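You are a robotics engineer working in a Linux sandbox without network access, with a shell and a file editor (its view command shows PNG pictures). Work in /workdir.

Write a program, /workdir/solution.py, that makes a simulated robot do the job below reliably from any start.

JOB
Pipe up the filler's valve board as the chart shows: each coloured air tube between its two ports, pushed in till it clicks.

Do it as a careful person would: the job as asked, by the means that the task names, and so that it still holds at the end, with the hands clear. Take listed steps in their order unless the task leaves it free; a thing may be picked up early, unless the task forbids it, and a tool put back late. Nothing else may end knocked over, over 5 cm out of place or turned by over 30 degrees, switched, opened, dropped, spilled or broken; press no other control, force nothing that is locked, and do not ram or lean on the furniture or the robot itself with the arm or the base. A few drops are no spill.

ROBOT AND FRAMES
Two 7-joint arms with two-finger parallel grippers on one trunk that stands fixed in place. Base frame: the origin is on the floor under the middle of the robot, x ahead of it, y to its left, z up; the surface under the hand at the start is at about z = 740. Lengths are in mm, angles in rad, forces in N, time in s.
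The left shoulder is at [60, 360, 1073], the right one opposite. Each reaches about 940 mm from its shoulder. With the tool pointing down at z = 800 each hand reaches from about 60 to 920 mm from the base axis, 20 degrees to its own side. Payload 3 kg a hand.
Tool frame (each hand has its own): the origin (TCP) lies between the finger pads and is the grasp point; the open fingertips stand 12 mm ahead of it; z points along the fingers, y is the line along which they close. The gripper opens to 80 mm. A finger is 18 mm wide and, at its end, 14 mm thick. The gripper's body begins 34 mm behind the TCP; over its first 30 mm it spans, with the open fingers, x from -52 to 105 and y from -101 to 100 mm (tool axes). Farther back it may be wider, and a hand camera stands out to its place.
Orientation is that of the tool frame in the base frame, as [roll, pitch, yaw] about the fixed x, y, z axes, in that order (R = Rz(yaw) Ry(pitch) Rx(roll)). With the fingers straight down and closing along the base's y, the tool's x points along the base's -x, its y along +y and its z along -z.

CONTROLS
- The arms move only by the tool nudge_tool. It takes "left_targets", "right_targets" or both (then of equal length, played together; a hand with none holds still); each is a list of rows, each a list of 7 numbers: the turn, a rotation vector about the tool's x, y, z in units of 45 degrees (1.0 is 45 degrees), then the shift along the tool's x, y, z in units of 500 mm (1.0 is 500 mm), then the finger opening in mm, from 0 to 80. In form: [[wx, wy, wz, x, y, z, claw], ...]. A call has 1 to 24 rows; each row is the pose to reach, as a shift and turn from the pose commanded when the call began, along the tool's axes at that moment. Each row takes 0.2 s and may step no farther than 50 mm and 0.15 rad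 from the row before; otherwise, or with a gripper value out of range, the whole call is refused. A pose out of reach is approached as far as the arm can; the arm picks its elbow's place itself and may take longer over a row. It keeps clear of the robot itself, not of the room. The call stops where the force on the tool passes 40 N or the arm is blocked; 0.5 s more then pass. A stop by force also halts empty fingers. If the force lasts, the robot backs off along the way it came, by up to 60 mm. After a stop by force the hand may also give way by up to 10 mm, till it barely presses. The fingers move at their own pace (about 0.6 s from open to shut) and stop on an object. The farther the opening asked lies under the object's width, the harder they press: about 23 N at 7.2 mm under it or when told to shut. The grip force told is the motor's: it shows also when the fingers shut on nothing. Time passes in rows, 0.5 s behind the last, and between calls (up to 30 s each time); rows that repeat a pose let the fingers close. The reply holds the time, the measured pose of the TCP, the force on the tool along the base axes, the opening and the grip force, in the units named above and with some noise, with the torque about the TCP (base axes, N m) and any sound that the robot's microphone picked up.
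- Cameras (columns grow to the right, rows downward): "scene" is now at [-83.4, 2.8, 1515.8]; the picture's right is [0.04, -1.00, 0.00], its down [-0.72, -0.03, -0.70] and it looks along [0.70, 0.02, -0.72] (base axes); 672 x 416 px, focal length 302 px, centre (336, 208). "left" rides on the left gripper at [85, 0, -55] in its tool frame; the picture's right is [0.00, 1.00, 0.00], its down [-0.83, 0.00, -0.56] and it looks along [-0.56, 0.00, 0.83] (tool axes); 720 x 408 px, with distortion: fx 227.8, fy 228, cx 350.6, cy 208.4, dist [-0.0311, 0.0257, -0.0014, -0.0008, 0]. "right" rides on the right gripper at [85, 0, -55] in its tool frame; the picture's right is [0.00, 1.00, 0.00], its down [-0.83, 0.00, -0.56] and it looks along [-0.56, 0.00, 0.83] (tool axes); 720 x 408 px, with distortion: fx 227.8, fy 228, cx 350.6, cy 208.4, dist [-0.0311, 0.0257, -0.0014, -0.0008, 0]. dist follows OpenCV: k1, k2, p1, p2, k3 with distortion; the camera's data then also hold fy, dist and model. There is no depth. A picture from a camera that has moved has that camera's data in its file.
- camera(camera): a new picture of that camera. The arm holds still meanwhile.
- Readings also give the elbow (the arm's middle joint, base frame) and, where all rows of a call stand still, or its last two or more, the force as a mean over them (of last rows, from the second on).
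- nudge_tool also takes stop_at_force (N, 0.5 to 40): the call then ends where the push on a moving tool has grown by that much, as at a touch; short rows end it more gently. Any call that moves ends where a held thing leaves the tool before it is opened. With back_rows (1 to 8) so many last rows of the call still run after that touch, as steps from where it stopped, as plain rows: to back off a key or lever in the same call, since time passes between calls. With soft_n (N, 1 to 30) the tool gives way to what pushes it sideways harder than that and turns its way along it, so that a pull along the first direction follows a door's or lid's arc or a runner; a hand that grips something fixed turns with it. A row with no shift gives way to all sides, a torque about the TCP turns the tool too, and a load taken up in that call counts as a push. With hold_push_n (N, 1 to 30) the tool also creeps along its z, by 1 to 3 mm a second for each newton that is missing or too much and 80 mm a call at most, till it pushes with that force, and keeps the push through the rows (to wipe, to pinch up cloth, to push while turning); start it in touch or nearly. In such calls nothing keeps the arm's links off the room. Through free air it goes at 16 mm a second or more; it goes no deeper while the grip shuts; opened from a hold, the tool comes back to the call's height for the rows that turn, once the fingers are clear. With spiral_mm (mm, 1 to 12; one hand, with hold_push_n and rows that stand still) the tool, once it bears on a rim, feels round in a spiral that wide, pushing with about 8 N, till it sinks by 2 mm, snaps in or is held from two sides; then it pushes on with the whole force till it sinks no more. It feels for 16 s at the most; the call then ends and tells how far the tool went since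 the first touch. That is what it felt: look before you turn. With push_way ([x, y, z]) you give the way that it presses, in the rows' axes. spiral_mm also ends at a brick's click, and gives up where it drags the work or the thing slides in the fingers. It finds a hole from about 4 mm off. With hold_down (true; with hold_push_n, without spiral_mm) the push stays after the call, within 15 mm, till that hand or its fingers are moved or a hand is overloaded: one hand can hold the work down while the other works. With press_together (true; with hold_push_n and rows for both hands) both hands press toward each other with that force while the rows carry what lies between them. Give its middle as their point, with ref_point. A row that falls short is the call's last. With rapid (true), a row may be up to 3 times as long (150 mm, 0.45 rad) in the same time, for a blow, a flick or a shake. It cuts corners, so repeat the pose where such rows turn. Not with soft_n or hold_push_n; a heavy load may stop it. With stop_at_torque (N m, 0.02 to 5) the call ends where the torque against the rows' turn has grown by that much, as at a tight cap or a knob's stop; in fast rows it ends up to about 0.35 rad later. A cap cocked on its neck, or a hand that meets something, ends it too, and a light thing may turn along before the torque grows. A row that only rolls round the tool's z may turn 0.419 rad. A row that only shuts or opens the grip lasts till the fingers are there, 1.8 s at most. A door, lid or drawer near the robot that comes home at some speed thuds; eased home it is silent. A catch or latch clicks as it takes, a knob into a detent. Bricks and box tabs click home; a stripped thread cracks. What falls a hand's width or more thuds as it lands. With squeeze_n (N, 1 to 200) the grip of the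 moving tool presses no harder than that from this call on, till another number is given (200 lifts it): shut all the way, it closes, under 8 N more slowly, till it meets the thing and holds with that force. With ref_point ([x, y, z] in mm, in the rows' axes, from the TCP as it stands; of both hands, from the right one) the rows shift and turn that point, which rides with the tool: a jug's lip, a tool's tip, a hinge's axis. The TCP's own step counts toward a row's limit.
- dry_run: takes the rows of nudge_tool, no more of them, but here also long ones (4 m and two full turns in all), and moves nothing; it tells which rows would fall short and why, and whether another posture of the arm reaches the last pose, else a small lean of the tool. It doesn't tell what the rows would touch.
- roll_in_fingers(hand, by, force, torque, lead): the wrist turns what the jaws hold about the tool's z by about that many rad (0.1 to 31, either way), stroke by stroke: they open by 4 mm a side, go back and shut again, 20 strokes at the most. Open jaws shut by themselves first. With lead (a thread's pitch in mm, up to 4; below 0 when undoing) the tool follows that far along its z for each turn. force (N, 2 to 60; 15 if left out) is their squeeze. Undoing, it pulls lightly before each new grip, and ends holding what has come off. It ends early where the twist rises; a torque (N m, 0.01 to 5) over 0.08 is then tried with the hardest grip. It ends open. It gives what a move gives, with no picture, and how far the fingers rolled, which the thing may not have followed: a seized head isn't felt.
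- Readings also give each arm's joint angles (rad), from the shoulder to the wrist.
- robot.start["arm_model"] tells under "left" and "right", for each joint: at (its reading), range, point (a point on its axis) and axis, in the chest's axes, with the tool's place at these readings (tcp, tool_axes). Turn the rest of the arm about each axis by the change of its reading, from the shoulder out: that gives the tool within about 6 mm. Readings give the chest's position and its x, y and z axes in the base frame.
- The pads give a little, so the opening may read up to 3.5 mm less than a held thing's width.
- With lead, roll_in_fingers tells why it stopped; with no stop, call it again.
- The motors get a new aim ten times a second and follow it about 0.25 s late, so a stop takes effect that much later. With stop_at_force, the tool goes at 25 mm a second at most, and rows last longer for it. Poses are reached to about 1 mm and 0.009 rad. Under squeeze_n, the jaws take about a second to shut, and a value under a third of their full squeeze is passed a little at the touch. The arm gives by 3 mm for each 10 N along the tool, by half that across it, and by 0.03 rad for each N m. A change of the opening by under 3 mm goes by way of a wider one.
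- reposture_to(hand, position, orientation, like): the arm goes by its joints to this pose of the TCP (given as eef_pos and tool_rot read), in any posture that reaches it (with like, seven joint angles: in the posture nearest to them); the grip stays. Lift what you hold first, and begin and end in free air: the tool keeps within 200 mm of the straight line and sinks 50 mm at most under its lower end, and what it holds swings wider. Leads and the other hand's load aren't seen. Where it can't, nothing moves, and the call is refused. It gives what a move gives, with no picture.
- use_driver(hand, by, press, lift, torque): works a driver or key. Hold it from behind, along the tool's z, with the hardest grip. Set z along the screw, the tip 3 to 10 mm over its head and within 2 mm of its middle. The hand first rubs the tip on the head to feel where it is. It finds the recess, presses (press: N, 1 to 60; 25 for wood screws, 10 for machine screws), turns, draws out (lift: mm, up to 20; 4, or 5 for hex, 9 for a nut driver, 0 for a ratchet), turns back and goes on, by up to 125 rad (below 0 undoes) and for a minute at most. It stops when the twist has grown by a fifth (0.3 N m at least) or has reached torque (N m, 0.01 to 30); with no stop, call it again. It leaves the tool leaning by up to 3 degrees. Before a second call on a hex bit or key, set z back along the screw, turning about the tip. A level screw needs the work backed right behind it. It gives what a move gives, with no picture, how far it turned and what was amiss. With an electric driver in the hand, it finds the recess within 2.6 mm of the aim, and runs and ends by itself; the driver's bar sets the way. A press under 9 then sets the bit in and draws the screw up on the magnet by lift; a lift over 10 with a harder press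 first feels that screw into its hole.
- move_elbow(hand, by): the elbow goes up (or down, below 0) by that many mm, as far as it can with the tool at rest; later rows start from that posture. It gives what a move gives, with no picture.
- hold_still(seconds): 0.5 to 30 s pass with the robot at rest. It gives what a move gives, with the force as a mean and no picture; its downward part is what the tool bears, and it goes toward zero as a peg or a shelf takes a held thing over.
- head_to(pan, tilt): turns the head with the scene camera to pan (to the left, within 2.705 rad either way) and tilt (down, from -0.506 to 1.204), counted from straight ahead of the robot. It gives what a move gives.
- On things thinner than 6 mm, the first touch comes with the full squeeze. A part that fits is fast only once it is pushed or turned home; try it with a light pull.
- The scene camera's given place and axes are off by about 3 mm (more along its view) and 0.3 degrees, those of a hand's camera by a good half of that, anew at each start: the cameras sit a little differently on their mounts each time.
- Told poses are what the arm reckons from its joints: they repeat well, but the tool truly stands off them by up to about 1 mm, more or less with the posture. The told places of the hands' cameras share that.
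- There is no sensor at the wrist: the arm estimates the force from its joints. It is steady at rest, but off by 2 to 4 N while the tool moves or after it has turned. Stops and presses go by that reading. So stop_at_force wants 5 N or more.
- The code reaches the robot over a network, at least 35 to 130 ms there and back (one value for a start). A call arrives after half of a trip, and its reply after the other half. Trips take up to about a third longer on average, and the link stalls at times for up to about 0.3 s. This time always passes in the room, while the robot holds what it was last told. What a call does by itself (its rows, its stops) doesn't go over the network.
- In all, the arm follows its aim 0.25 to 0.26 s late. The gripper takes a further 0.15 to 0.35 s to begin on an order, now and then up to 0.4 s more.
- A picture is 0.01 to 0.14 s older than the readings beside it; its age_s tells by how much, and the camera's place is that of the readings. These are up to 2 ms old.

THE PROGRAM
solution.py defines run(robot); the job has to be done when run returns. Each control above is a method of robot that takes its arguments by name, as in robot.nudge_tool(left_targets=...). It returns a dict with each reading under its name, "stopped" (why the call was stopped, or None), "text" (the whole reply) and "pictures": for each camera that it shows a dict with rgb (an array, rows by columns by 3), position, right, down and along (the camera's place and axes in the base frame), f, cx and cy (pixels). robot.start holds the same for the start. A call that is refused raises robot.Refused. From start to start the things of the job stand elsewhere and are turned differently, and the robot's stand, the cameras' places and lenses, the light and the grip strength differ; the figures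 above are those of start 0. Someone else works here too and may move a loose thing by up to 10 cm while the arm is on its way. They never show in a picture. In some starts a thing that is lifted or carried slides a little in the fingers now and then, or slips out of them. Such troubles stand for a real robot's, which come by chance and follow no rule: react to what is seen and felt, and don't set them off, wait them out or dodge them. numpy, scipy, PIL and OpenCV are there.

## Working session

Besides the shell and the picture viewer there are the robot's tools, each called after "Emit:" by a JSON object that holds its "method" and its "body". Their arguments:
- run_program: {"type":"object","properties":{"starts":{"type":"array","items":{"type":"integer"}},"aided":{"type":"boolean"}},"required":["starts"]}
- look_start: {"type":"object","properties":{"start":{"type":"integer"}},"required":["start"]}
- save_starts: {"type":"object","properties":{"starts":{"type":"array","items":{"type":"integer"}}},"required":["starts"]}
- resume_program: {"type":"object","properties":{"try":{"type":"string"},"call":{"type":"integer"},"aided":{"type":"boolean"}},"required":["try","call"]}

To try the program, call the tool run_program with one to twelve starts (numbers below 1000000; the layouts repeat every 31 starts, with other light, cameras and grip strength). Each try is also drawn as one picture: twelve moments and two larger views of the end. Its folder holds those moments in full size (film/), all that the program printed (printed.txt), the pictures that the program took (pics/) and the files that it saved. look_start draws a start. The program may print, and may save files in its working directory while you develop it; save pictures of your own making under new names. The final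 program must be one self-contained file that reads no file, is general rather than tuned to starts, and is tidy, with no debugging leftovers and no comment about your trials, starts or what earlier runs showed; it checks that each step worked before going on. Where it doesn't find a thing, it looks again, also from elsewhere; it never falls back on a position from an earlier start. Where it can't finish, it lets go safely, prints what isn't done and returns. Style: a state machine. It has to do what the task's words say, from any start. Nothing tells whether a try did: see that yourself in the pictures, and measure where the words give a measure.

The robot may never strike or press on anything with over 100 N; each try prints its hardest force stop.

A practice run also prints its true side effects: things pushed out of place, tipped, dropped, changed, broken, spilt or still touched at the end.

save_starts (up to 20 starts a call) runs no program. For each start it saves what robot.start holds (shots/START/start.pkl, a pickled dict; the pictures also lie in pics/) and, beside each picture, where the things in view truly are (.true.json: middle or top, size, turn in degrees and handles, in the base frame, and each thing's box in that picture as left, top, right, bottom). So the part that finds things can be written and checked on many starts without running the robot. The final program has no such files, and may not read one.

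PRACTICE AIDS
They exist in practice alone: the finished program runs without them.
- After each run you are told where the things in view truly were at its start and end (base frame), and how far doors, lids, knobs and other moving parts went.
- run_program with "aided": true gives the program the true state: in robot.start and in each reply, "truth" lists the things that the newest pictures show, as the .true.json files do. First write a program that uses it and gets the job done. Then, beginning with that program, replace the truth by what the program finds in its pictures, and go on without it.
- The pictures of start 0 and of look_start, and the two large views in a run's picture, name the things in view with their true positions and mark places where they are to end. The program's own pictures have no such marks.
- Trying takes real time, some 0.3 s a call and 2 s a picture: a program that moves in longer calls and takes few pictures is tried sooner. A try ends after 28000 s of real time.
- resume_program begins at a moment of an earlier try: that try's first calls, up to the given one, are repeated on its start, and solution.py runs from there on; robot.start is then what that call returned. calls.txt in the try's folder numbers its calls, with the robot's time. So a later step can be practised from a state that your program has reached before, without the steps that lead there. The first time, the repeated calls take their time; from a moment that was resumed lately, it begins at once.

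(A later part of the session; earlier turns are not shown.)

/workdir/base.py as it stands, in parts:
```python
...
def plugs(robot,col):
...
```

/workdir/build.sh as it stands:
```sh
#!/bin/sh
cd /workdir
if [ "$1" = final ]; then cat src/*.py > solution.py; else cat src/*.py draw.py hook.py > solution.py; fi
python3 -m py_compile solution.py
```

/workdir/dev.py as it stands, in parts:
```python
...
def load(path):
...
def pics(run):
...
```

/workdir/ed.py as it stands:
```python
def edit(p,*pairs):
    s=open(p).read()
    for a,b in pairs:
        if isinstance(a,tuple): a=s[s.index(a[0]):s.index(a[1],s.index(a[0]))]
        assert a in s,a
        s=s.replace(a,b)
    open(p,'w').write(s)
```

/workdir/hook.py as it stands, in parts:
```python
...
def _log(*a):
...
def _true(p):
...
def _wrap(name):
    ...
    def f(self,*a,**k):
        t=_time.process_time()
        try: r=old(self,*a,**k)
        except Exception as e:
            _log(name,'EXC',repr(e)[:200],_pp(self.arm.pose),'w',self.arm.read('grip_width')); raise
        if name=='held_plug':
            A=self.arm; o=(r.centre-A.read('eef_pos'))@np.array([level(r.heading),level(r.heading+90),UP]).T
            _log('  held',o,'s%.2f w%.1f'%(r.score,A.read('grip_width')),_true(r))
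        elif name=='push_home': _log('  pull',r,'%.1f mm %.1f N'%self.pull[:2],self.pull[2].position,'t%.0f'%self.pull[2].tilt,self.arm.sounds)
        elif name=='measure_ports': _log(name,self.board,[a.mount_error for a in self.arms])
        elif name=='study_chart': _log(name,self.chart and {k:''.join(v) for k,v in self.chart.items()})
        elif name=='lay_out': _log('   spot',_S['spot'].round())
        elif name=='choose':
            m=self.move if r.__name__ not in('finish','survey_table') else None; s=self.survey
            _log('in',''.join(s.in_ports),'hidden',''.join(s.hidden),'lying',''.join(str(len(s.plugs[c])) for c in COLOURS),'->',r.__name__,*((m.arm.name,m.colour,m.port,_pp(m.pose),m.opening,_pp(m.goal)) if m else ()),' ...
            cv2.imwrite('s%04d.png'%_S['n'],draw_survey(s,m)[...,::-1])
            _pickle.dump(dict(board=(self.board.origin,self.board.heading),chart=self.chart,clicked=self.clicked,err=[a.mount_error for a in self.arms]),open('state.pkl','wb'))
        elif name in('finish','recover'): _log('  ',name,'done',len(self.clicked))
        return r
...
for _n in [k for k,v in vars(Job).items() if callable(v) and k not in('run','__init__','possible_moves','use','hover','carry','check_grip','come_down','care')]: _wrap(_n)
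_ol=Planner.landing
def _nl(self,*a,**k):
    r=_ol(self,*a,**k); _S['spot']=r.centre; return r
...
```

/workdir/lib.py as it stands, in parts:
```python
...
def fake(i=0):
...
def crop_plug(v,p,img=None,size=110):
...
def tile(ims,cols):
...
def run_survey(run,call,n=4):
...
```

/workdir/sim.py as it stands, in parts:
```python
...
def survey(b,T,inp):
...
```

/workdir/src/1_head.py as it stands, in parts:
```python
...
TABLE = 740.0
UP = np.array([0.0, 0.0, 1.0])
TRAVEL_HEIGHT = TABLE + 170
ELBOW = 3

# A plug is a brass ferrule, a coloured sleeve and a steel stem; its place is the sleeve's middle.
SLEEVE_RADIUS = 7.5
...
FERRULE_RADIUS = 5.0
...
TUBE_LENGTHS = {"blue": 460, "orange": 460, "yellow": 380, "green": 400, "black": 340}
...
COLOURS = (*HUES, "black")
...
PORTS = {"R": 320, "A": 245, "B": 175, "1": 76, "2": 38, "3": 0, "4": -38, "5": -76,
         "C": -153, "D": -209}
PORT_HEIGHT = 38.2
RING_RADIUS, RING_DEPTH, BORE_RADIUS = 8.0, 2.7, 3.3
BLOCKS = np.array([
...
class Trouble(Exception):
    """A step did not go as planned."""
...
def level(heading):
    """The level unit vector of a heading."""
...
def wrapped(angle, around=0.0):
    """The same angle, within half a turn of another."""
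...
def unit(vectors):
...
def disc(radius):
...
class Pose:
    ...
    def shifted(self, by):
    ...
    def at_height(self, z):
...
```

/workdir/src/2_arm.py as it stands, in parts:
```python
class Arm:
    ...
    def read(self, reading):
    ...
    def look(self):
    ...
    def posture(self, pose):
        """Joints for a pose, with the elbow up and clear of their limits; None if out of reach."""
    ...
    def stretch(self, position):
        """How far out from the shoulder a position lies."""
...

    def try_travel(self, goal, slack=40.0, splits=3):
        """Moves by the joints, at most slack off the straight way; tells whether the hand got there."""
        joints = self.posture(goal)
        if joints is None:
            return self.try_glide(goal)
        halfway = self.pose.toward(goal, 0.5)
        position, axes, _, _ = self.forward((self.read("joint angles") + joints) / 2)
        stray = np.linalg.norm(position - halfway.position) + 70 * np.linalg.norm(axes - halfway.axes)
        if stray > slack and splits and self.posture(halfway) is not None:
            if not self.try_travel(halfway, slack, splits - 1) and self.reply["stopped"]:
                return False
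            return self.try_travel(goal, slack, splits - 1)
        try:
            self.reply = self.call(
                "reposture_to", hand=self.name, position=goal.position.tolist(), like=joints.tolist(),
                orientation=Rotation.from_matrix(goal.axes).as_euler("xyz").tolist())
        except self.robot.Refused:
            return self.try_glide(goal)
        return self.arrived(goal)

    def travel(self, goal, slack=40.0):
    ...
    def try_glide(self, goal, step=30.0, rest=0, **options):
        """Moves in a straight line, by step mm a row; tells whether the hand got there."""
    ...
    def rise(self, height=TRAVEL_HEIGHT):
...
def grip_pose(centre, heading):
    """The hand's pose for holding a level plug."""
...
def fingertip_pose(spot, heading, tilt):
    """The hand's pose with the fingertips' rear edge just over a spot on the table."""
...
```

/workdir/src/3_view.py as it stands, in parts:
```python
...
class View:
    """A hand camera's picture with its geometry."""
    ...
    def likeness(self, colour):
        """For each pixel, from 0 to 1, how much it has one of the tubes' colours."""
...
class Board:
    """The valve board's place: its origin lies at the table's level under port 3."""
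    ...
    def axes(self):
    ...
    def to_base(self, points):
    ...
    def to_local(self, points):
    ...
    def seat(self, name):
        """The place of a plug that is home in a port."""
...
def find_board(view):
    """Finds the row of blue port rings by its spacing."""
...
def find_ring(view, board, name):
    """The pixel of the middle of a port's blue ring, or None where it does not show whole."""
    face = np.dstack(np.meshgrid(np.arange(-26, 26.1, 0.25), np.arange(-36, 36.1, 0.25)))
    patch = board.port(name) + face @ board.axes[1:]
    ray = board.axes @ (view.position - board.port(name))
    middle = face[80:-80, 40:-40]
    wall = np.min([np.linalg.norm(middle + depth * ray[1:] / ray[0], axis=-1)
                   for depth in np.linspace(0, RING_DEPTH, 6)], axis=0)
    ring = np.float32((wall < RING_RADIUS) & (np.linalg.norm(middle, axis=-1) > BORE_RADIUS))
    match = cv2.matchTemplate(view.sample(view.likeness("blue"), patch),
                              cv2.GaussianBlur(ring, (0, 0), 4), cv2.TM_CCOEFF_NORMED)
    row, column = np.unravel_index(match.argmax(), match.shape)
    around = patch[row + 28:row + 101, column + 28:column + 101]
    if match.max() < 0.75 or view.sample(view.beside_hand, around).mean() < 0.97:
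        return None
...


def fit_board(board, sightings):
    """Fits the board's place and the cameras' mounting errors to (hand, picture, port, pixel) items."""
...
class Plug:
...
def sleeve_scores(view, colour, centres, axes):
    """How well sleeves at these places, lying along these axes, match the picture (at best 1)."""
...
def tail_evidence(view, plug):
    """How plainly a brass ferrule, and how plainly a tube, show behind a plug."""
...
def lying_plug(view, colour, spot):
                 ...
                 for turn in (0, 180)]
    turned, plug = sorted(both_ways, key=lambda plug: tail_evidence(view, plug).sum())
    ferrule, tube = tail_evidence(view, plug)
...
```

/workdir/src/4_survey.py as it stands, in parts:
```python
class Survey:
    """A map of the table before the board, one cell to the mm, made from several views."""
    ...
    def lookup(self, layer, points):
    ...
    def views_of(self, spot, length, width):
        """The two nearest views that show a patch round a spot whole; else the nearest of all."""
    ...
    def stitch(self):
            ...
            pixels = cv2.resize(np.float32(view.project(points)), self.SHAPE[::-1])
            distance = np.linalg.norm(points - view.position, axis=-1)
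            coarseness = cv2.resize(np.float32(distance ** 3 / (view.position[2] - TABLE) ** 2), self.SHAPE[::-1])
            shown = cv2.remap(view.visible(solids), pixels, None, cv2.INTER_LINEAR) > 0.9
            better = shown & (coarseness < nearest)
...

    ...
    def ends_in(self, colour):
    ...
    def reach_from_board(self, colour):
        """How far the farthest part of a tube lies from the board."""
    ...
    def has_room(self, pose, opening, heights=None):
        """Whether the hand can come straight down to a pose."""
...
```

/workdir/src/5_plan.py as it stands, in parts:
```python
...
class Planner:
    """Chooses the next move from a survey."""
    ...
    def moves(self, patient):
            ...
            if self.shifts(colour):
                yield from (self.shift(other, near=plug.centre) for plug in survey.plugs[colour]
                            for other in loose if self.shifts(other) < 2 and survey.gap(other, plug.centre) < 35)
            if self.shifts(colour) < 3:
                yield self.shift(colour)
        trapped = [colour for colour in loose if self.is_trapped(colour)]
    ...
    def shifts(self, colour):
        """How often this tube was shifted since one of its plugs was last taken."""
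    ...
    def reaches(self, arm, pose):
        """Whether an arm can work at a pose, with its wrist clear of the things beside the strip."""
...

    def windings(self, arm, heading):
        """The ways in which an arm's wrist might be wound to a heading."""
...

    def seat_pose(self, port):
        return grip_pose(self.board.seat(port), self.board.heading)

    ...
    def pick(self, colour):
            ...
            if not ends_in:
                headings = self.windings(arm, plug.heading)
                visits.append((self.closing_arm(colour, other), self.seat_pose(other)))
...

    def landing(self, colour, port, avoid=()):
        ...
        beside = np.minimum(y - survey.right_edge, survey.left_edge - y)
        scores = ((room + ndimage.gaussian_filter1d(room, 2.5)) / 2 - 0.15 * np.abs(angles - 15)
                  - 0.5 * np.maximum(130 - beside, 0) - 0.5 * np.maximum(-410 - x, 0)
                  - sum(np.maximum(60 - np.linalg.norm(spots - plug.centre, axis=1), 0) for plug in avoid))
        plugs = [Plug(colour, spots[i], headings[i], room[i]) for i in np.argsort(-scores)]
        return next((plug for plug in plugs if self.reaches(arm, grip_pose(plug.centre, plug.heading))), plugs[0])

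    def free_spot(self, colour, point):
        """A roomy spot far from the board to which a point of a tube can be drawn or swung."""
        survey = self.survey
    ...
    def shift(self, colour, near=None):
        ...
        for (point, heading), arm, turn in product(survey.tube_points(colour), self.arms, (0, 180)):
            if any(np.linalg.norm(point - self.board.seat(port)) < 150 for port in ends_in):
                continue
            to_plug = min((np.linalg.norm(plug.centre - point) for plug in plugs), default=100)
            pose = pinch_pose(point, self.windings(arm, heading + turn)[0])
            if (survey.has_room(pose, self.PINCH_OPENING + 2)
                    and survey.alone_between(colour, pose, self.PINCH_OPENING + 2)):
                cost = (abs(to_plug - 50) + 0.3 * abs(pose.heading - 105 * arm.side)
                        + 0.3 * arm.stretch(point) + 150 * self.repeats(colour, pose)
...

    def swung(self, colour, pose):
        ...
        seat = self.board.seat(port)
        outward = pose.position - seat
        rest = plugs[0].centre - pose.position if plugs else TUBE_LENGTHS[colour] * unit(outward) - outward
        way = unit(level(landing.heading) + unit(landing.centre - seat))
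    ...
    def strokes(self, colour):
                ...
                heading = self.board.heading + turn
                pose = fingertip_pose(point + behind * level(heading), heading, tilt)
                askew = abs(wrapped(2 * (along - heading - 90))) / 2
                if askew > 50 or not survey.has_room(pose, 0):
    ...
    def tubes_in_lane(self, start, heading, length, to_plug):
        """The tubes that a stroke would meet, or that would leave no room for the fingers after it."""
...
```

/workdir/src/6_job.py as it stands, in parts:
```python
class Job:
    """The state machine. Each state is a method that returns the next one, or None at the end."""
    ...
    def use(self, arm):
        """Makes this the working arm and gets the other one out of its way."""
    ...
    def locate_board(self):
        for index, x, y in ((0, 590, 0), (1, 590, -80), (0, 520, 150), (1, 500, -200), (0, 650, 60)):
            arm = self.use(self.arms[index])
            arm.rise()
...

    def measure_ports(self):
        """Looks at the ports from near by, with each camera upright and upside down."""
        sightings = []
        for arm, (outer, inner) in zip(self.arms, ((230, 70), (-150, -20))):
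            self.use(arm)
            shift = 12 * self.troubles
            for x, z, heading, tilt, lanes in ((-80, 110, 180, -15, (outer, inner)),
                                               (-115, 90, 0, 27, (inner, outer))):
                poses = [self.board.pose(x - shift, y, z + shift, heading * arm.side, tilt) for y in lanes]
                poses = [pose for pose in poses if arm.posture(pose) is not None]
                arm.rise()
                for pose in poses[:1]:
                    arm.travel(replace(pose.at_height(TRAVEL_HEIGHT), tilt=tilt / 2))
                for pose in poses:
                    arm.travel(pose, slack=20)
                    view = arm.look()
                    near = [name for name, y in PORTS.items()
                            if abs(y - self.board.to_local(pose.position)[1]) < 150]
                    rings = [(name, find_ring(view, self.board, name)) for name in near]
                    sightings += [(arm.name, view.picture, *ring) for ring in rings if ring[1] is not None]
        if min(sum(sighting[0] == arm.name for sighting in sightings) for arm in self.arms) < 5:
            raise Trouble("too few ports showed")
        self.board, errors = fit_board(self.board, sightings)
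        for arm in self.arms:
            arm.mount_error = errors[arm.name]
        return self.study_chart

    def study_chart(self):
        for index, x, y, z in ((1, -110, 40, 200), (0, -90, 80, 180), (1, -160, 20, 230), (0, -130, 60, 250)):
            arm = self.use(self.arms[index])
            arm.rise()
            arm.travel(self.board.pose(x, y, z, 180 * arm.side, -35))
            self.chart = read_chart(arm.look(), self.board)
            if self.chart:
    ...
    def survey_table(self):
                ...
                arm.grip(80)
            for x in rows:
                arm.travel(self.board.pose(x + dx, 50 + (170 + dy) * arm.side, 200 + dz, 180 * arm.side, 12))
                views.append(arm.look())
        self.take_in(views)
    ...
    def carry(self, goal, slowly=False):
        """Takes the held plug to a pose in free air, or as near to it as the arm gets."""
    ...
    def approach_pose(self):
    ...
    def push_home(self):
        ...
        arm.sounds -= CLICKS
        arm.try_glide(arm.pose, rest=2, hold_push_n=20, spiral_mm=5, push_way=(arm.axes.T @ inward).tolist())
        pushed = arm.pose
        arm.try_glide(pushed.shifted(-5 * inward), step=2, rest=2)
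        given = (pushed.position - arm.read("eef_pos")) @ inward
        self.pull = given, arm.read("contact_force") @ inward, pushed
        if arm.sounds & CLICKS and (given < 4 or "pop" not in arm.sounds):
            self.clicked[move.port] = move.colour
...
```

```bash
cd /workdir && python3 - <<'E'
from ed import edit
edit('src/1_head.py',('= 8.0, 2.7, 3.3','= 7.5, 2.7, 3.3'))
edit('src/3_view.py',('np.arange(-26, 26.1, 0.25), np.arange(-36, 36.1, 0.25)','np.arange(-32, 32.1, 0.25), np.arange(-46, 46.1, 0.25)'),('face[80:-80, 40:-40]','face[120:-120, 64:-64]'))
edit('hook.py',(("        if name=='held_plug':","        elif name=='push_home'"),'''        if name=='held_offset':
            r0,r=r,_S['fit']
            A=self.arm; o=(r.centre-A.read('eef_pos'))@np.array([level(r.heading),level(r.heading+90),UP]).T
            _log('  held',o,'s%.2f w%.1f'%(r.score,A.read('grip_width')),_true(r)); r=r0
'''),('_ol=Planner.landing\n','''_of=fit_plug
def fit_plug(*a,**k):
    _S['fit']=_of(*a,**k); return _S['fit']
_ol=Planner.landing
'''))
E
python3 t11.py 010 011 012 015 | cut -c1-21,39-130; python3 m.py 015_start32 4 2 c270,200,430,330 131 155 199 298 265 352 109 109
```

```text
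010_start31 36634664 [-0.5 -0.2 -0. ] 0.17 [0.3 0.6 5.3] [ 0.6  0.7 -1. ] rms 0.45 max 1.6
010_start34 36634664 [-0.4  0.1  0. ] 0.15 [ 1.3 -1.3  1.2] [-0.9  0.5 -1.8] rms 0.53 max 1.7
010_start52 36634664 [-0.6  0.7  0. ] 0.03 [ 1.4 -0.9  3.4] [ 1.3  0.9 -2.4] rms 0.37 max 1.4
010_start56 36635665 [-0.7  0.2 -0. ] 0.09 [0.1 0.6 1.1] [-0.3  0.4  0.6] rms 0.46 max 1.3
010_start60 36635665 [-0.9  0.4 -0. ] 0.08 [-0.1  2.   1.5] [-0.6  0.  -0.6] rms 0.51 max 1.5
010_start61 36635665 [-1.4  0.5 -0.1] -0.08 [0.5 2.  1.4] [ 1.   0.3 -0.8] rms 0.72 max 2.3
011_start13 36635665 [-0.2  0.5  0. ] -0.03 [ 0.4 -1.   0.7] [ 1.8 -0.4 -3. ] rms 0.35 max 1.2
011_start27 36634665 .6  0.1  0.1] 0.20 [ 0.8 -0.9  5.4] [0.  1.2 1.8] rms 0.87 max 2.6
011_start31 36634664 [-0.4 -0.2 -0. ] 0.18 [0.2 0.8 5.3] [ 0.7  0.7 -0.9] rms 0.45 max 1.7
011_start61 36635665 [-1.4  0.5 -0.1] -0.08 [0.3 1.9 1.2] [ 0.8  0.3 -1. ] rms 0.73 max 2.1
012_start36 36634664 [-0.7  0.5 -0.1] 0.22 [-0.2  0.9  1. ] [-0.4  1.8 -0. ] rms 0.72 max 2.3
012_start40 36634664 [-0.8  0.4 -0.1] -0.01 [ 0.6  0.5 -1.2] [0.9 1.1 1.3] rms 0.32 max 0.9
012_start46 36635665 [-0.5  0.9  0. ] 0.03 [1.1 0.9 2.4] [-1.   1.5  3.7] rms 0.41 max 2.1
012_start59 36635665 .5  0.1  0.1] 0.23 [0.2 0.5 2.2] [-0.  -0.2  1.2] rms 0.56 max 1.7
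012_start62 36635664 [-1.1  0.8 -0.1] 0.09 [-0.6 -0.3 -1.2] [-0.2  2.   0.6] rms 0.51 max 1.3
012_start87 36634665 [-0.8  0.6  0.1] 0.16 [0.8 0.2 1.3] [ 0.3 -0.5  1.3] rms 0.81 max 2.6
015_start32 36535664 [ 0.3 -0.7  0.1] 0.02 [ 1.3 -2.4  7.9] [ 3.1  0.8 -2.2] rms 7.32 max 63.5
015_start38 36635664 [-1.9 -0.  -0. ] -0.04 [ 1.1 -0.9  2.8] [ 1.4  1.3 -2.1] rms 0.45 max 1.7
015_start51 36635664 [-0.3  0.4  0.1] 0.08 [ 0.9 -0.1  1.9] [0.9 1.  1.3] rms 0.48 max 1.4
015_start53 36634664 [-0.5  0.7 -0.3] 0.12 [-1.7  1.  -2.7] [ 1.8  1.7 -2.5] rms 0.36 max 0.8
015_start55 36635664 .2  0.6  0.2] 0.09 [-0.8 -1.7  3.2] [ 1.1 -1.5 -1. ] rms 0.36 max 1.1
015_start59 36635664 .7  0.2  0.1] 0.16 [-0.   0.6  2.1] [ 0.3 -0.1  1.1] rms 0.55 max 1.6
[ 0.4  0.3 -0.7 -0.7 .7 1.3 0.5 0.4 0.1]
```

View /workdir/v/a.png

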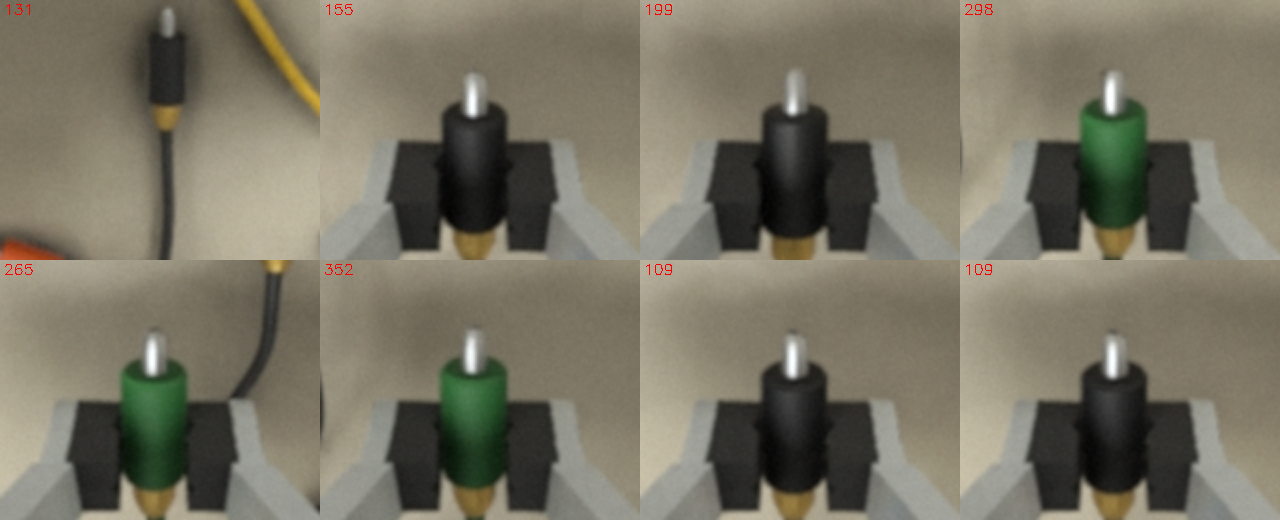

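```bash
cd /workdir && python3 - <<'E'
from ed import edit
edit('src/3_view.py',('np.arange(-32, 32.1, 0.25), np.arange(-46, 46.1, 0.25)','np.arange(-26, 26.1, 0.25), np.arange(-36, 36.1, 0.25)'),('face[120:-120, 64:-64]','face[80:-80, 40:-40]'))
edit('src/6_job.py',(('    def measure_ports(self):','    def study_chart(self):'),'''    def measure_ports(self):
        """Fits the board's place and the cameras' mounts to the port rings, roughly and then finely."""
        shots = [(arm, view) for arm in self.arms for view in self.port_views(self.use(arm))]
        for _ in range(2):
            sightings = []
            for arm, shot in shots:
                view = View(shot.picture, arm.mount_error, shot.fingers)
                abreast = self.board.to_local(view.position)[1]
                rings = [(name, find_ring(view, self.board, name))
                         for name, y in PORTS.items() if abs(y - abreast) < 150]
                sightings += [(arm.name, view.picture, *ring) for ring in rings if ring[1] is not None]
            if min(sum(sighting[0] == arm.name for sighting in sightings) for arm in self.arms) < 5:
                raise Trouble("too few ports showed")
            self.board, errors = fit_board(self.board, sightings)
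            for arm in self.arms:
                arm.mount_error = errors[arm.name]
        return self.study_chart

    def port_views(self, arm):
        """Yields views of the ports from near by, with the camera upright and upside down."""
        lanes = (230, 70) if arm.side > 0 else (-150, -20)
        shift = 12 * self.troubles
        for x, z, heading, tilt, order in ((-80, 110, 180, -15, lanes), (-115, 90, 0, 27, lanes[::-1])):
            poses = [self.board.pose(x - shift, y, z + shift, heading * arm.side, tilt) for y in order]
            poses = [pose for pose in poses if arm.posture(pose) is not None]
            arm.rise()
            for pose in poses[:1]:
                arm.travel(replace(pose.at_height(TRAVEL_HEIGHT), tilt=tilt / 2))
            for pose in poses:
                arm.travel(pose, slack=20)
                yield arm.look()

'''))
E
cat > t11.py <<'E'
from lib import *
np.set_printoptions(precision=1,suppress=True,linewidth=200)
def calib(d):
    n=int([l for l in open(d+'/log.txt') if 'measure_ports' in l][0][1:].split()[0])
    P=pics(d); ks=[k for k in sorted(P) if 0<k<=n]
    J=Job(fake()); J.board=find_board(view(P[ks[0]])); J.use=lambda a:a
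    J.port_views=lambda a:[view(P[k]) for k in ks[1:] if a.name in P[k]]
    J.measure_ports(); return J
if __name__=='__main__':
  E=[]
  for d in sorted(sum([glob.glob('runs/'+a+'*') for a in sys.argv[1:]],[])):
    if not os.path.exists(d+'/state.pkl'): continue
    J=calib(d); B=J.board; e=B.origin-(np.round((B.origin-[9,5,40])/50)*50+[9,5,40]); E.append(e)
    print(d[5:],e,'%.2f'%B.heading,*[a.mount_error for a in J.arms])
  print(np.mean(E,0),np.std(E,0))
E
python3 t11.py 012 015
cat > t12.py <<'E'
from t11 import *
d='runs/015_start32'; J=calib(d); P=pics(d)
st=pickle.load(open(d+'/state.pkl','rb'))
for err,B in ((st['err'],Board(*st['board'])),([a.mount_error for a in J.arms],J.board)):
    K=sorted(k for k in P if k<=131)[-5:]
    V=[view(P[k],err=err['right' in P[k]]) for k in K]
    print(Survey(B,V[:4],{'5':'black'}).plugs['black'],Survey(B,V,{'5':'black'}).plugs['black'])
S=Survey(B,V,{'5':'black'})
cv2.imwrite('v/a.png',np.hstack([V[-1].rgb[:,200:500,::-1],np.dstack([np.uint8(255*V[-1].likeness('black'))]*3)[:,200:500]]))
E
python3 t12.py
```

```text
012_start36 [-0.6  0.5 -0.1] 0.22 [-0.1  1.1  0.9  0.1 -0.1  0.2] [-0.4  1.8  0.1 -0.   0.1 -0.2]
012_start40 [-0.8  0.4 -0.1] -0.01 [ 0.7  0.5 -1.1 -0.  -0.1  0.1] [ 1.   1.2  1.3  0.   0.  -0.1]
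012_start46 [-0.4  0.9  0. ] 0.04 [ 1.2  0.9  2.4  0.1 -0.   0. ] [-0.9  1.7  3.6  0.1  0.   0. ]
012_start59 [-0.5  0.2  0.1] 0.22 [-0.   0.5  2.2  0.  -0.2  0.2] [ 0.  -0.2  1.1 -0.1 -0.  -0.1]
012_start62 [-1.1  0.8 -0.1] 0.10 [-0.6 -0.2 -1.2  0.1  0.1  0.3] [-0.1  2.1  0.7  0.  -0.1 -0.2]
012_start87 [-0.9  0.6  0.1] 0.13 [0.9 0.1 1.3 0.  0.  0.1] [ 0.5 -0.6  1.3 -0.1 -0.1 -0.2]
015_start32 [-0.2 -0.5  0.1] 0.00 [ 1.2 -2.1  7.8 -0.1 -0.1  0.1] [ 1.9  0.2 -1.7 -0.   0.  -0.1]
015_start38 [-2.  0.  0.] -0.02 [ 1.2 -1.3  2.8 -0.1 -0.1 -0.1] [ 1.4  1.2 -2.3  0.1 -0.1 -0.1]
015_start51 [-0.3  0.5  0.1] 0.09 [ 0.9  0.1  1.9  0.1 -0.  -0. ] [ 0.9  1.1  1.4  0.  -0.1  0.1]
015_start53 [-0.4  0.6 -0.3] 0.14 [-1.6  0.9 -2.5  0.1 -0.1  0.1] [ 1.9  1.7 -2.6  0.  -0.2  0.1]
015_start55 [-0.5  0.5  0.2] 0.10 [-0.8 -1.8  3.1 -0.  -0.1  0.1] [ 1.1 -1.7 -0.9 -0.1  0.  -0.1]
015_start59 [-0.6  0.2  0.1] 0.16 [ 0.1  0.6  2.1  0.1 -0.2  0.1] [ 0.2 -0.1  1.1 -0.1  0.  -0.1]
[-0.7  0.4  0. ] [0.5 0.4 0.1]
[Plug(colour='black', centre=array([ 418.5, -202. ,  747.5]), heading=np.float64(-155.5), score=np.float64(0.5957594185269305))] []
[Plug(colour='black', centre=array([ 417. , -198.7,  747.5]), heading=np.float64(-155.5), score=np.float64(0.5881479239024754))] [Plug(colour='black', centre=array([ 417.3, -198.6,  747.5]), heading=np.float64(-154.4), score=np.float64(0.5860111080642258))]
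```

```bash
cd /workdir && cat > t12.py <<'E'
from t11 import *
d='runs/015_start32'; J=calib(d); P=pics(d)
st=pickle.load(open(d+'/state.pkl','rb')); ims=[]
for err,B in ((st['err'],Board(*st['board'])),([a.mount_error for a in J.arms],J.board)):
    K=sorted(k for k in P if k<=131)[-5:]
    V=[view(P[k],err=err['right' in P[k]]) for k in K]
    S=Survey(B,V,{'5':'black'})
    _, _, stats, middles = cv2.connectedComponentsWithStats(S.thick['black'])
    for middle,a in zip(middles[1:],stats[1:, 4]):
        spot = S.to_base(middle[::-1], SLEEVE_RADIUS); print(spot,a)
        for v in S.views_of(spot,28,28):
            headings = np.arange(0, 180, 10.0)
            scores = sleeve_scores(v, 'black', np.tile(spot, (len(headings), 1)), level(headings))
            for turn in (0,180):
                p=fit_plug(v, Plug('black', spot, headings[scores.argmax()] - turn), (7, 3, 18)); print('  ',V.index(v),headings[scores.argmax()],p.centre,p.heading,'%.2f'%p.score,tail_evidence(v,p).round(2).tolist())
                if spot[0]<450: ims+=crop_plug(v,p,size=160)
cv2.imwrite('v/a.png',tile(ims,8)[...,::-1])
E
python3 t12.py
```

```text
[ 227.7 -107.2  747.5] 367
   4 130.0 [ 229.4 -108.8  747.5] 132.1 0.48 [0.0, 0.0]
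   4 130.0 [ 227.8 -106.5  747.5] -44.900000000000006 0.50 [0.0, 0.0]
[ 423.5 -197.5  747.5] 513
   4 150.0 [ 419.2 -197.5  747.5] 168.89999999999998 0.28 [0.009999999776482582, 0.1599999964237213]
   4 150.0 [ 422.  -199.   747.5] -15.000000000000004 0.30 [0.05999999865889549, 0.1899999976158142]
   1 100.0 [ 420.1 -199.9  747.5] 80.5 0.38 [0.09000000357627869, 0.0]
   1 100.0 [ 422.5 -195.3  747.5] -73.4 0.36 [0.05999999865889549, 0.0]
[ 228.1 -105.8  747.5] 376
   4 130.0 [ 229.9 -107.6  747.5] 132.1 0.48 [0.0, 0.0]
   4 130.0 [ 227.6 -105.3  747.5] -47.0 0.48 [0.0, 0.0]
[ 420.9 -195.7  747.5] 511
   4 150.0 [ 416.6 -195.7  747.5] 168.9 0.28 [0.009999999776482582, 0.15000000596046448]
   4 150.0 [ 419.6 -197.2  747.5] -15.900000000000004 0.29 [0.05000000074505806, 0.20000000298023224]
   1 40.0 [ 417.3 -198.7  747.5] 25.599999999999998 0.62 [0.0, 0.07999999821186066]
   1 40.0 [ 417.3 -198.6  747.5] -154.4 0.59 [0.6100000143051147, 0.8399999737739563]
```

```bash
cd /workdir && cat > t13.py <<'E'
from lib import *
import re
out={}
for d in sorted(sum([glob.glob('runs/'+a+'*') for a in sys.argv[2:]],[])):
    for m in list(re.finditer(r'\[(\d+) \d+\] in (\w*) ',open(d+'/log.txt').read()))[:-1:2]:
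        S=run_survey(d,int(m[1]))
        out[d,m[1]]=[(p.colour,p.centre,p.heading) for c in COLOURS for p in S.plugs[c]]
pickle.dump(out,open(sys.argv[1],'wb')); print(len(out),sum(map(len,out.values())))
E
time python3 t13.py /tmp/old.pkl 012 015
python3 - <<'E'
from ed import edit
edit('src/3_view.py',(('    headings = np.arange(0, 180, 10.0)','    turned, plug = sorted('),'''    guesses = np.array(list(product(range(-4, 5, 2), range(-4, 5, 2), [0], range(0, 180, 10))))
    best = guesses[sleeve_scores(view, colour, spot + guesses[:, :3], level(guesses[:, 3])).argmax()]
    both_ways = [fit_plug(view, Plug(colour, spot + best[:3], best[3] - turn), (6, 2, 15))
                 for turn in (0, 180)]
'''))
E
time python3 t13.py /tmp/new.pkl 012 015
cat > t14.py <<'E'
from lib import *
a,b=[pickle.load(open(f,'rb')) for f in ('/tmp/old.pkl','/tmp/new.pkl')]; ims=[]
for k in a:
    for tag,x,y in (('lost',a[k],b[k]),('new',b[k],a[k])):
        for c,p,h in x:
            if not any(c==c2 and np.linalg.norm(p-p2)<2.5 and abs(wrapped(h-h2))<10 for c2,p2,h2 in y):
                print(tag,k,c,p.round(),round(h)); S=run_survey(k[0],int(k[1])); im=crop_plug(S.views_of(p,28,28)[0],Plug(c,p,h))
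                cv2.putText(im[0],tag,(2,12),0,.45,(255,0,0)); ims+=im
cv2.imwrite('v/a.png',tile(ims,12)[...,::-1])
E
python3 t14.py
```

```text
97 644
97 646
lost ('runs/012_start46', '179') black [ 748. -190.  748.] 6
new ('runs/012_start46', '179') black [ 746. -190.  748.] -14
new ('runs/012_start87', '267') black [747. -79. 748.] -47
new ('runs/015_start51', '209') yellow [611. -84. 748.] 126
lost ('runs/015_start59', '266') black [ 434. -186.  748.] -116
new ('runs/015_start59', '314') black [ 442. -103.  748.] -136
real	0m53.903s
user	0m57.485s
sys	0m1.475s

real	0m50.128s
user	0m54.364s
sys	0m1.175s
```

View /workdir/v/a.png

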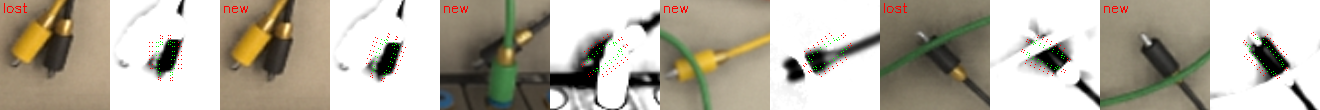

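```bash
cd /workdir && cp -r src keep/v3 && python3 - <<'E'
from ed import edit
edit('src/6_job.py',('''        self.pull = given, arm.read("contact_force") @ inward, pushed\n''',''))
edit('hook.py',("""_log('  pull',r,'%.1f mm %.1f N'%self.pull[:2],self.pull[2].position,'t%.0f'%self.pull[2].tilt,self.arm.sounds)""","""_log('  pull',r,self.arm.pose.position,'t%.0f'%self.arm.pose.tilt,self.arm.sounds)"""))
E
./build.sh final; python3 -m pyflakes solution.py; awk 'length>104 {print FILENAME": "FNR": "length": "$0}' src/*.py
```

```text
src/3_view.py: 229: 108:     rims = {1: SLEEVE_RADIUS, -1: FERRULE_RADIUS} if stem_is_far else {1: -SLEEVE_RADIUS, -1: SLEEVE_RADIUS}
src/3_view.py: 281: 108:     plain = plug.score > 0.4 and ferrule > 0.25 and ferrule + tube > tail_evidence(view, turned).sum() + 0.2
src/4_survey.py: 50: 108:         points = self.to_base(np.moveaxis(np.indices(np.floor_divide(self.SHAPE, 4)), 0, -1) * 4 + 1.5, 5.0)
src/4_survey.py: 56: 114:             coarseness = cv2.resize(np.float32(distance ** 3 / (view.position[2] - TABLE) ** 2), self.SHAPE[::-1])
src/4_survey.py: 124: 113:         covers = {other: cv2.dilate(self.masks[other], disc(12 if other == "black" else 4)) for other in COLOURS}
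src/4_survey.py: 129: 107:                 gap = self.to_base(np.linspace(one[gaps.argmin()], another[nearest[gaps.argmin()]], 21), 0)
src/4_survey.py: 188: 108:         return all(self.lookup(self.masks[other], points).sum() < 2 for other in COLOURS if other != colour)
src/5_plan.py: 33: 113:                             for other in loose if self.shifts(other) < 2 and survey.gap(other, plug.centre) < 35)
src/5_plan.py: 116: 105:         return pinches < 4 and not any(survey.has_room(grip_pose(plug.centre, plug.heading), 32, heights)
src/5_plan.py: 146: 106:                     cost = (sum(max(hand.stretch(at.position) - 550, 0) ** 2 for hand, at in visits) / 400
src/5_plan.py: 167: 107:                   - sum(np.maximum(60 - np.linalg.norm(spots - plug.centre, axis=1), 0) for plug in avoid))
src/5_plan.py: 169: 114:         return next((plug for plug in plugs if self.reaches(arm, grip_pose(plug.centre, plug.heading))), plugs[0])
src/5_plan.py: 177: 105:         pushed = np.linalg.norm(far_end - point) - np.hypot(survey.x - far_end[0], survey.y - far_end[1])
src/5_plan.py: 182: 110:                  - 0.3 * np.hypot(survey.x + 320, survey.y - abreast) - 2 * np.maximum(deepest - survey.x, 0))
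src/5_plan.py: 201: 112:                         - (np.linalg.norm(point - self.board.seat(ends_in[0])) if ends_in and not plugs else 0))
src/5_plan.py: 217: 107:         rest = plugs[0].centre - pose.position if plugs else TUBE_LENGTHS[colour] * unit(outward) - outward
src/5_plan.py: 241: 106:                     in_way = self.tubes_in_lane(point + behind * level(heading), heading, length, to_plug)
src/5_plan.py: 245: 106:                             + sum(100 + 150 * (survey.reach_from_board(other) < 110) for other in in_way))
src/5_plan.py: 253: 106:         sweep = np.array([a * back + b * start.axes[:, 1] for a in range(0, 24, 2) for b in (-16, 0, 16)])
src/5_plan.py: 257: 109:             if (survey.lookup(survey.fitted_tubes, spot + sweep).any() or self.board.to_local(spot)[0] < -420
src/6_job.py: 81: 110:         for index, x, y, z in ((1, -110, 40, 200), (0, -90, 80, 180), (1, -160, 20, 230), (0, -130, 60, 250)):
src/6_job.py: 102: 109:                 arm.travel(self.board.pose(x + dx, 50 + (170 + dy) * arm.side, 200 + dz, 180 * arm.side, 12))
src/6_job.py: 232: 114:         hoist = replace(top, position=next((place for place in places if arm.stretch(place) < 600), top.position))
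src/6_job.py: 248: 111:         self.carry(self.approach_pose().shifted(-25 * self.board.axes[0] - 10 * arm.side * self.board.axes[1]))
src/6_job.py: 270: 109:         arm.try_glide(arm.pose, rest=2, hold_push_n=20, spiral_mm=5, push_way=(arm.axes.T @ inward).tolist())
python3.13: No module named pyflakes
```

```bash
cd /workdir && python3 - <<'E'
from ed import edit
edit('src/3_view.py',
('''    rims = {1: SLEEVE_RADIUS, -1: FERRULE_RADIUS} if stem_is_far else {1: -SLEEVE_RADIUS, -1: SLEEVE_RADIUS}
''','''    rims = {1: SLEEVE_RADIUS if stem_is_far else -SLEEVE_RADIUS,
            -1: FERRULE_RADIUS if stem_is_far else SLEEVE_RADIUS}
'''),
('''    plain = plug.score > 0.4 and ferrule > 0.25 and ferrule + tube > tail_evidence(view, turned).sum() + 0.2
    return plug if plain else None
''','''    lead = ferrule + tube - tail_evidence(view, turned).sum()
    return plug if plug.score > 0.4 and ferrule > 0.25 and lead > 0.2 else None
'''))
edit('src/4_survey.py',
('''        points = self.to_base(np.moveaxis(np.indices(np.floor_divide(self.SHAPE, 4)), 0, -1) * 4 + 1.5, 5.0)
''','''        cells = np.moveaxis(np.indices(np.floor_divide(self.SHAPE, 4)), 0, -1) * 4 + 1.5
        points = self.to_base(cells, 5.0)
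'''),
('''            distance = np.linalg.norm(points - view.position, axis=-1)
            coarseness = cv2.resize(np.float32(distance ** 3 / (view.position[2] - TABLE) ** 2), self.SHAPE[::-1])
''','''            distance = np.float32(np.linalg.norm(points - view.position, axis=-1))
            coarseness = cv2.resize(distance ** 3 / float(view.position[2] - TABLE) ** 2, self.SHAPE[::-1])
'''.replace('''            coarseness = cv2.resize(distance ** 3 / float(view.position[2] - TABLE) ** 2, self.SHAPE[::-1])
''','''            height = float(view.position[2] - TABLE)
            coarseness = cv2.resize(distance ** 3 / height ** 2, self.SHAPE[::-1])
''')),
('''        covers = {other: cv2.dilate(self.masks[other], disc(12 if other == "black" else 4)) for other in COLOURS}
''','''        covers = {other: cv2.dilate(mask, disc(12 if other == "black" else 4))
                  for other, mask in self.masks.items()}
'''),
('''                gap = self.to_base(np.linspace(one[gaps.argmin()], another[nearest[gaps.argmin()]], 21), 0)
''','''                ends = one[gaps.argmin()], another[nearest[gaps.argmin()]]
                gap = self.to_base(np.linspace(*ends, 21), 0)
'''),
('''        return all(self.lookup(self.masks[other], points).sum() < 2 for other in COLOURS if other != colour)
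''','''        return all(self.lookup(mask, points).sum() < 2
                   for other, mask in self.masks.items() if other != colour)
'''))
edit('src/5_plan.py',
('''                yield from (self.shift(other, near=plug.centre) for plug in survey.plugs[colour]
                            for other in loose if self.shifts(other) < 2 and survey.gap(other, plug.centre) < 35)
''','''                yield from (self.shift(other, near=plug.centre)
                            for plug, other in product(survey.plugs[colour], loose)
                            if self.shifts(other) < 2 and survey.gap(other, plug.centre) < 35)
'''),
('''        return pinches < 4 and not any(survey.has_room(grip_pose(plug.centre, plug.heading), 32, heights)
                                       for plug in survey.plugs[colour])
''','''        grips = [grip_pose(plug.centre, plug.heading) for plug in survey.plugs[colour]]
        return pinches < 4 and not any(survey.has_room(grip, 32, heights) for grip in grips)
'''),
('''                    cost = (sum(max(hand.stretch(at.position) - 550, 0) ** 2 for hand, at in visits) / 400
                            + 0.5 * abs(heading - 105 * arm.side) - 8 * opening + 200 * repeats)
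''','''                    strain = sum(max(hand.stretch(at.position) - 550, 0) ** 2 for hand, at in visits)
                    cost = strain / 400 + 0.5 * arm.twist(heading) - 8 * opening + 200 * repeats
'''),
('''        scores = ((room + ndimage.gaussian_filter1d(room, 2.5)) / 2 - 0.15 * np.abs(angles - 15)
                  - 0.5 * np.maximum(130 - beside, 0) - 0.5 * np.maximum(-410 - x, 0)
                  - sum(np.maximum(60 - np.linalg.norm(spots - plug.centre, axis=1), 0) for plug in avoid))
        plugs = [Plug(colour, spots[i], headings[i], room[i]) for i in np.argsort(-scores)]
        return next((plug for plug in plugs if self.reaches(arm, grip_pose(plug.centre, plug.heading))), plugs[0])
''','''        scores = ((room + ndimage.gaussian_filter1d(room, 2.5)) / 2 - 0.15 * np.abs(angles - 15)
                  - 0.5 * np.maximum(130 - beside, 0) - 0.5 * np.maximum(-410 - x, 0))
        for plug in avoid:
            scores -= np.maximum(60 - np.linalg.norm(spots - plug.centre, axis=1), 0)
        plugs = [Plug(colour, spots[i], headings[i]) for i in np.argsort(-scores)]
        in_reach = (plug for plug in plugs if self.reaches(arm, grip_pose(plug.centre, plug.heading)))
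        return next(in_reach, plugs[0])
'''),
('''        pushed = np.linalg.norm(far_end - point) - np.hypot(survey.x - far_end[0], survey.y - far_end[1])
''','''        spans = np.hypot(survey.x - far_end[0], survey.y - far_end[1])
        pushed = np.linalg.norm(far_end - point) - spans
'''),
('''                 - 0.3 * np.hypot(survey.x + 320, survey.y - abreast) - 2 * np.maximum(deepest - survey.x, 0))
''','''                 - 0.3 * np.hypot(survey.x + 320, survey.y - abreast)
                 - 2 * np.maximum(deepest - survey.x, 0))
'''),
('''            if any(np.linalg.norm(point - self.board.seat(port)) < 150 for port in ends_in):
                continue
''','''            from_port = sum(np.linalg.norm(point - self.board.seat(port)) for port in ends_in)
            if ends_in and from_port < 150:
                continue
'''),
('''                        - (np.linalg.norm(point - self.board.seat(ends_in[0])) if ends_in and not plugs else 0))
''','''                        - (0 if plugs else from_port))
'''),
('0.3 * abs(pose.heading - 105 * arm.side)','0.3 * arm.twist(pose.heading)'),
('''        rest = plugs[0].centre - pose.position if plugs else TUBE_LENGTHS[colour] * unit(outward) - outward
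''','''        loose_end = plugs[0].centre if plugs else seat + TUBE_LENGTHS[colour] * outward
        rest = loose_end - pose.position
'''),('        outward = pose.position - seat\n','        outward = unit(pose.position - seat)\n'),
('''                pose = fingertip_pose(point + behind * level(heading), heading, tilt)
''','''                start = point + behind * level(heading)
                pose = fingertip_pose(start, heading, tilt)
'''),
('''                    in_way = self.tubes_in_lane(point + behind * level(heading), heading, length, to_plug)
                    in_way.discard(colour)
''','''                    in_way = self.tubes_in_lane(start, heading, length, to_plug) - {colour}
                    by_board = [other for other in in_way if survey.reach_from_board(other) < 110]
'''),
('''                            + sum(100 + 150 * (survey.reach_from_board(other) < 110) for other in in_way))
''','''                            + 100 * len(in_way) + 150 * len(by_board))
'''),
('''        sweep = np.array([a * back + b * start.axes[:, 1] for a in range(0, 24, 2) for b in (-16, 0, 16)])
''','''        sweep = np.array(list(product(range(0, 24, 2), (-16, 0, 16)))) @ [back, start.axes[:, 1]]
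'''),
('''            if (survey.lookup(survey.fitted_tubes, spot + sweep).any() or self.board.to_local(spot)[0] < -420
''','''            if (self.board.to_local(spot)[0] < -420
                    or survey.lookup(survey.fitted_tubes, spot + sweep).any()
'''),
(('    def windings(self, arm, heading):','    def seat_pose('),''),
('self.windings(arm, plug.heading)','arm.windings(plug.heading)'),
('self.windings(arm, heading + turn)','arm.windings(heading + turn)'))
edit('src/2_arm.py',('''    def try_travel(''','''    def twist(self, heading):
        """How far the wrist is wound from the middle of its range at a heading."""
        return abs(heading - EASY_HEADING * self.side)

    def windings(self, heading):
        """The ways in which the wrist might be wound to a heading, the easiest first."""
        nearest = wrapped(heading, EASY_HEADING * self.side)
        return [way for way in (nearest, nearest - 360, nearest + 360) if self.twist(way) < 195]

    def try_travel('''))
edit('src/1_head.py',('ELBOW = 3\n','ELBOW = 3\nEASY_HEADING = 105\n'))
edit('src/6_job.py',
('''        for index, x, y, z in ((1, -110, 40, 200), (0, -90, 80, 180), (1, -160, 20, 230), (0, -130, 60, 250)):
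''','''        lookouts = (1, -110, 40, 200), (0, -90, 80, 180), (1, -160, 20, 230), (0, -130, 60, 250)
        for index, x, y, z in lookouts:
'''),
('''        for index, x, y in ((0, 590, 0), (1, 590, -80), (0, 520, 150), (1, 500, -200), (0, 650, 60)):
''','''        lookouts = (0, 590, 0), (1, 590, -80), (0, 520, 150), (1, 500, -200), (0, 650, 60)
        for index, x, y in lookouts:
'''),
('''            for x in rows:
                arm.travel(self.board.pose(x + dx, 50 + (170 + dy) * arm.side, 200 + dz, 180 * arm.side, 12))
''','''            y = 50 + (170 + dy) * arm.side
            for x in rows:
                arm.travel(self.board.pose(x + dx, y, 200 + dz, 180 * arm.side, 12))
'''),
('''        hoist = replace(top, position=next((place for place in places if arm.stretch(place) < 600), top.position))
''','''        in_reach = (place for place in places if arm.stretch(place) < 600)
        hoist = replace(top, position=next(in_reach, top.position))
'''),
('''        self.carry(self.approach_pose().shifted(-25 * self.board.axes[0] - 10 * arm.side * self.board.axes[1]))
''','''        self.carry(self.approach_pose().shifted([-25, -10 * arm.side, 0] @ self.board.axes))
'''),
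('''        arm.try_glide(arm.pose, rest=2, hold_push_n=20, spiral_mm=5, push_way=(arm.axes.T @ inward).tolist())
''','''        way = (arm.axes.T @ inward).tolist()
        arm.try_glide(arm.pose, rest=2, hold_push_n=20, spiral_mm=5, push_way=way)
'''))
E
./build.sh; awk 'length>104 {print FILENAME": "FNR": "length": "$0}' src/*.py; timeout 500 python3 sim.py 0 3 9 2>&1 | tail -5 | cut -c1-250; cp -r src keep/v4
```

```text
0 sh-yel ra-gre ra-bla 5l Cr sh-gre 3l Al 1l Rl sh-yel 2l Bl 4l Dr cpu 0.4
3 sh-blu sh-yel ra-bla sh-bla ra-gre sh-gre 4r Dr 2r Bl Al 3r 5r Cr 1r Rl cpu 0.4
9 ra-bla sh-bla ra-gre sh-gre Bl 2r 3r Al 1l Rl 4r Dr 5r Cr cpu 0.3
```

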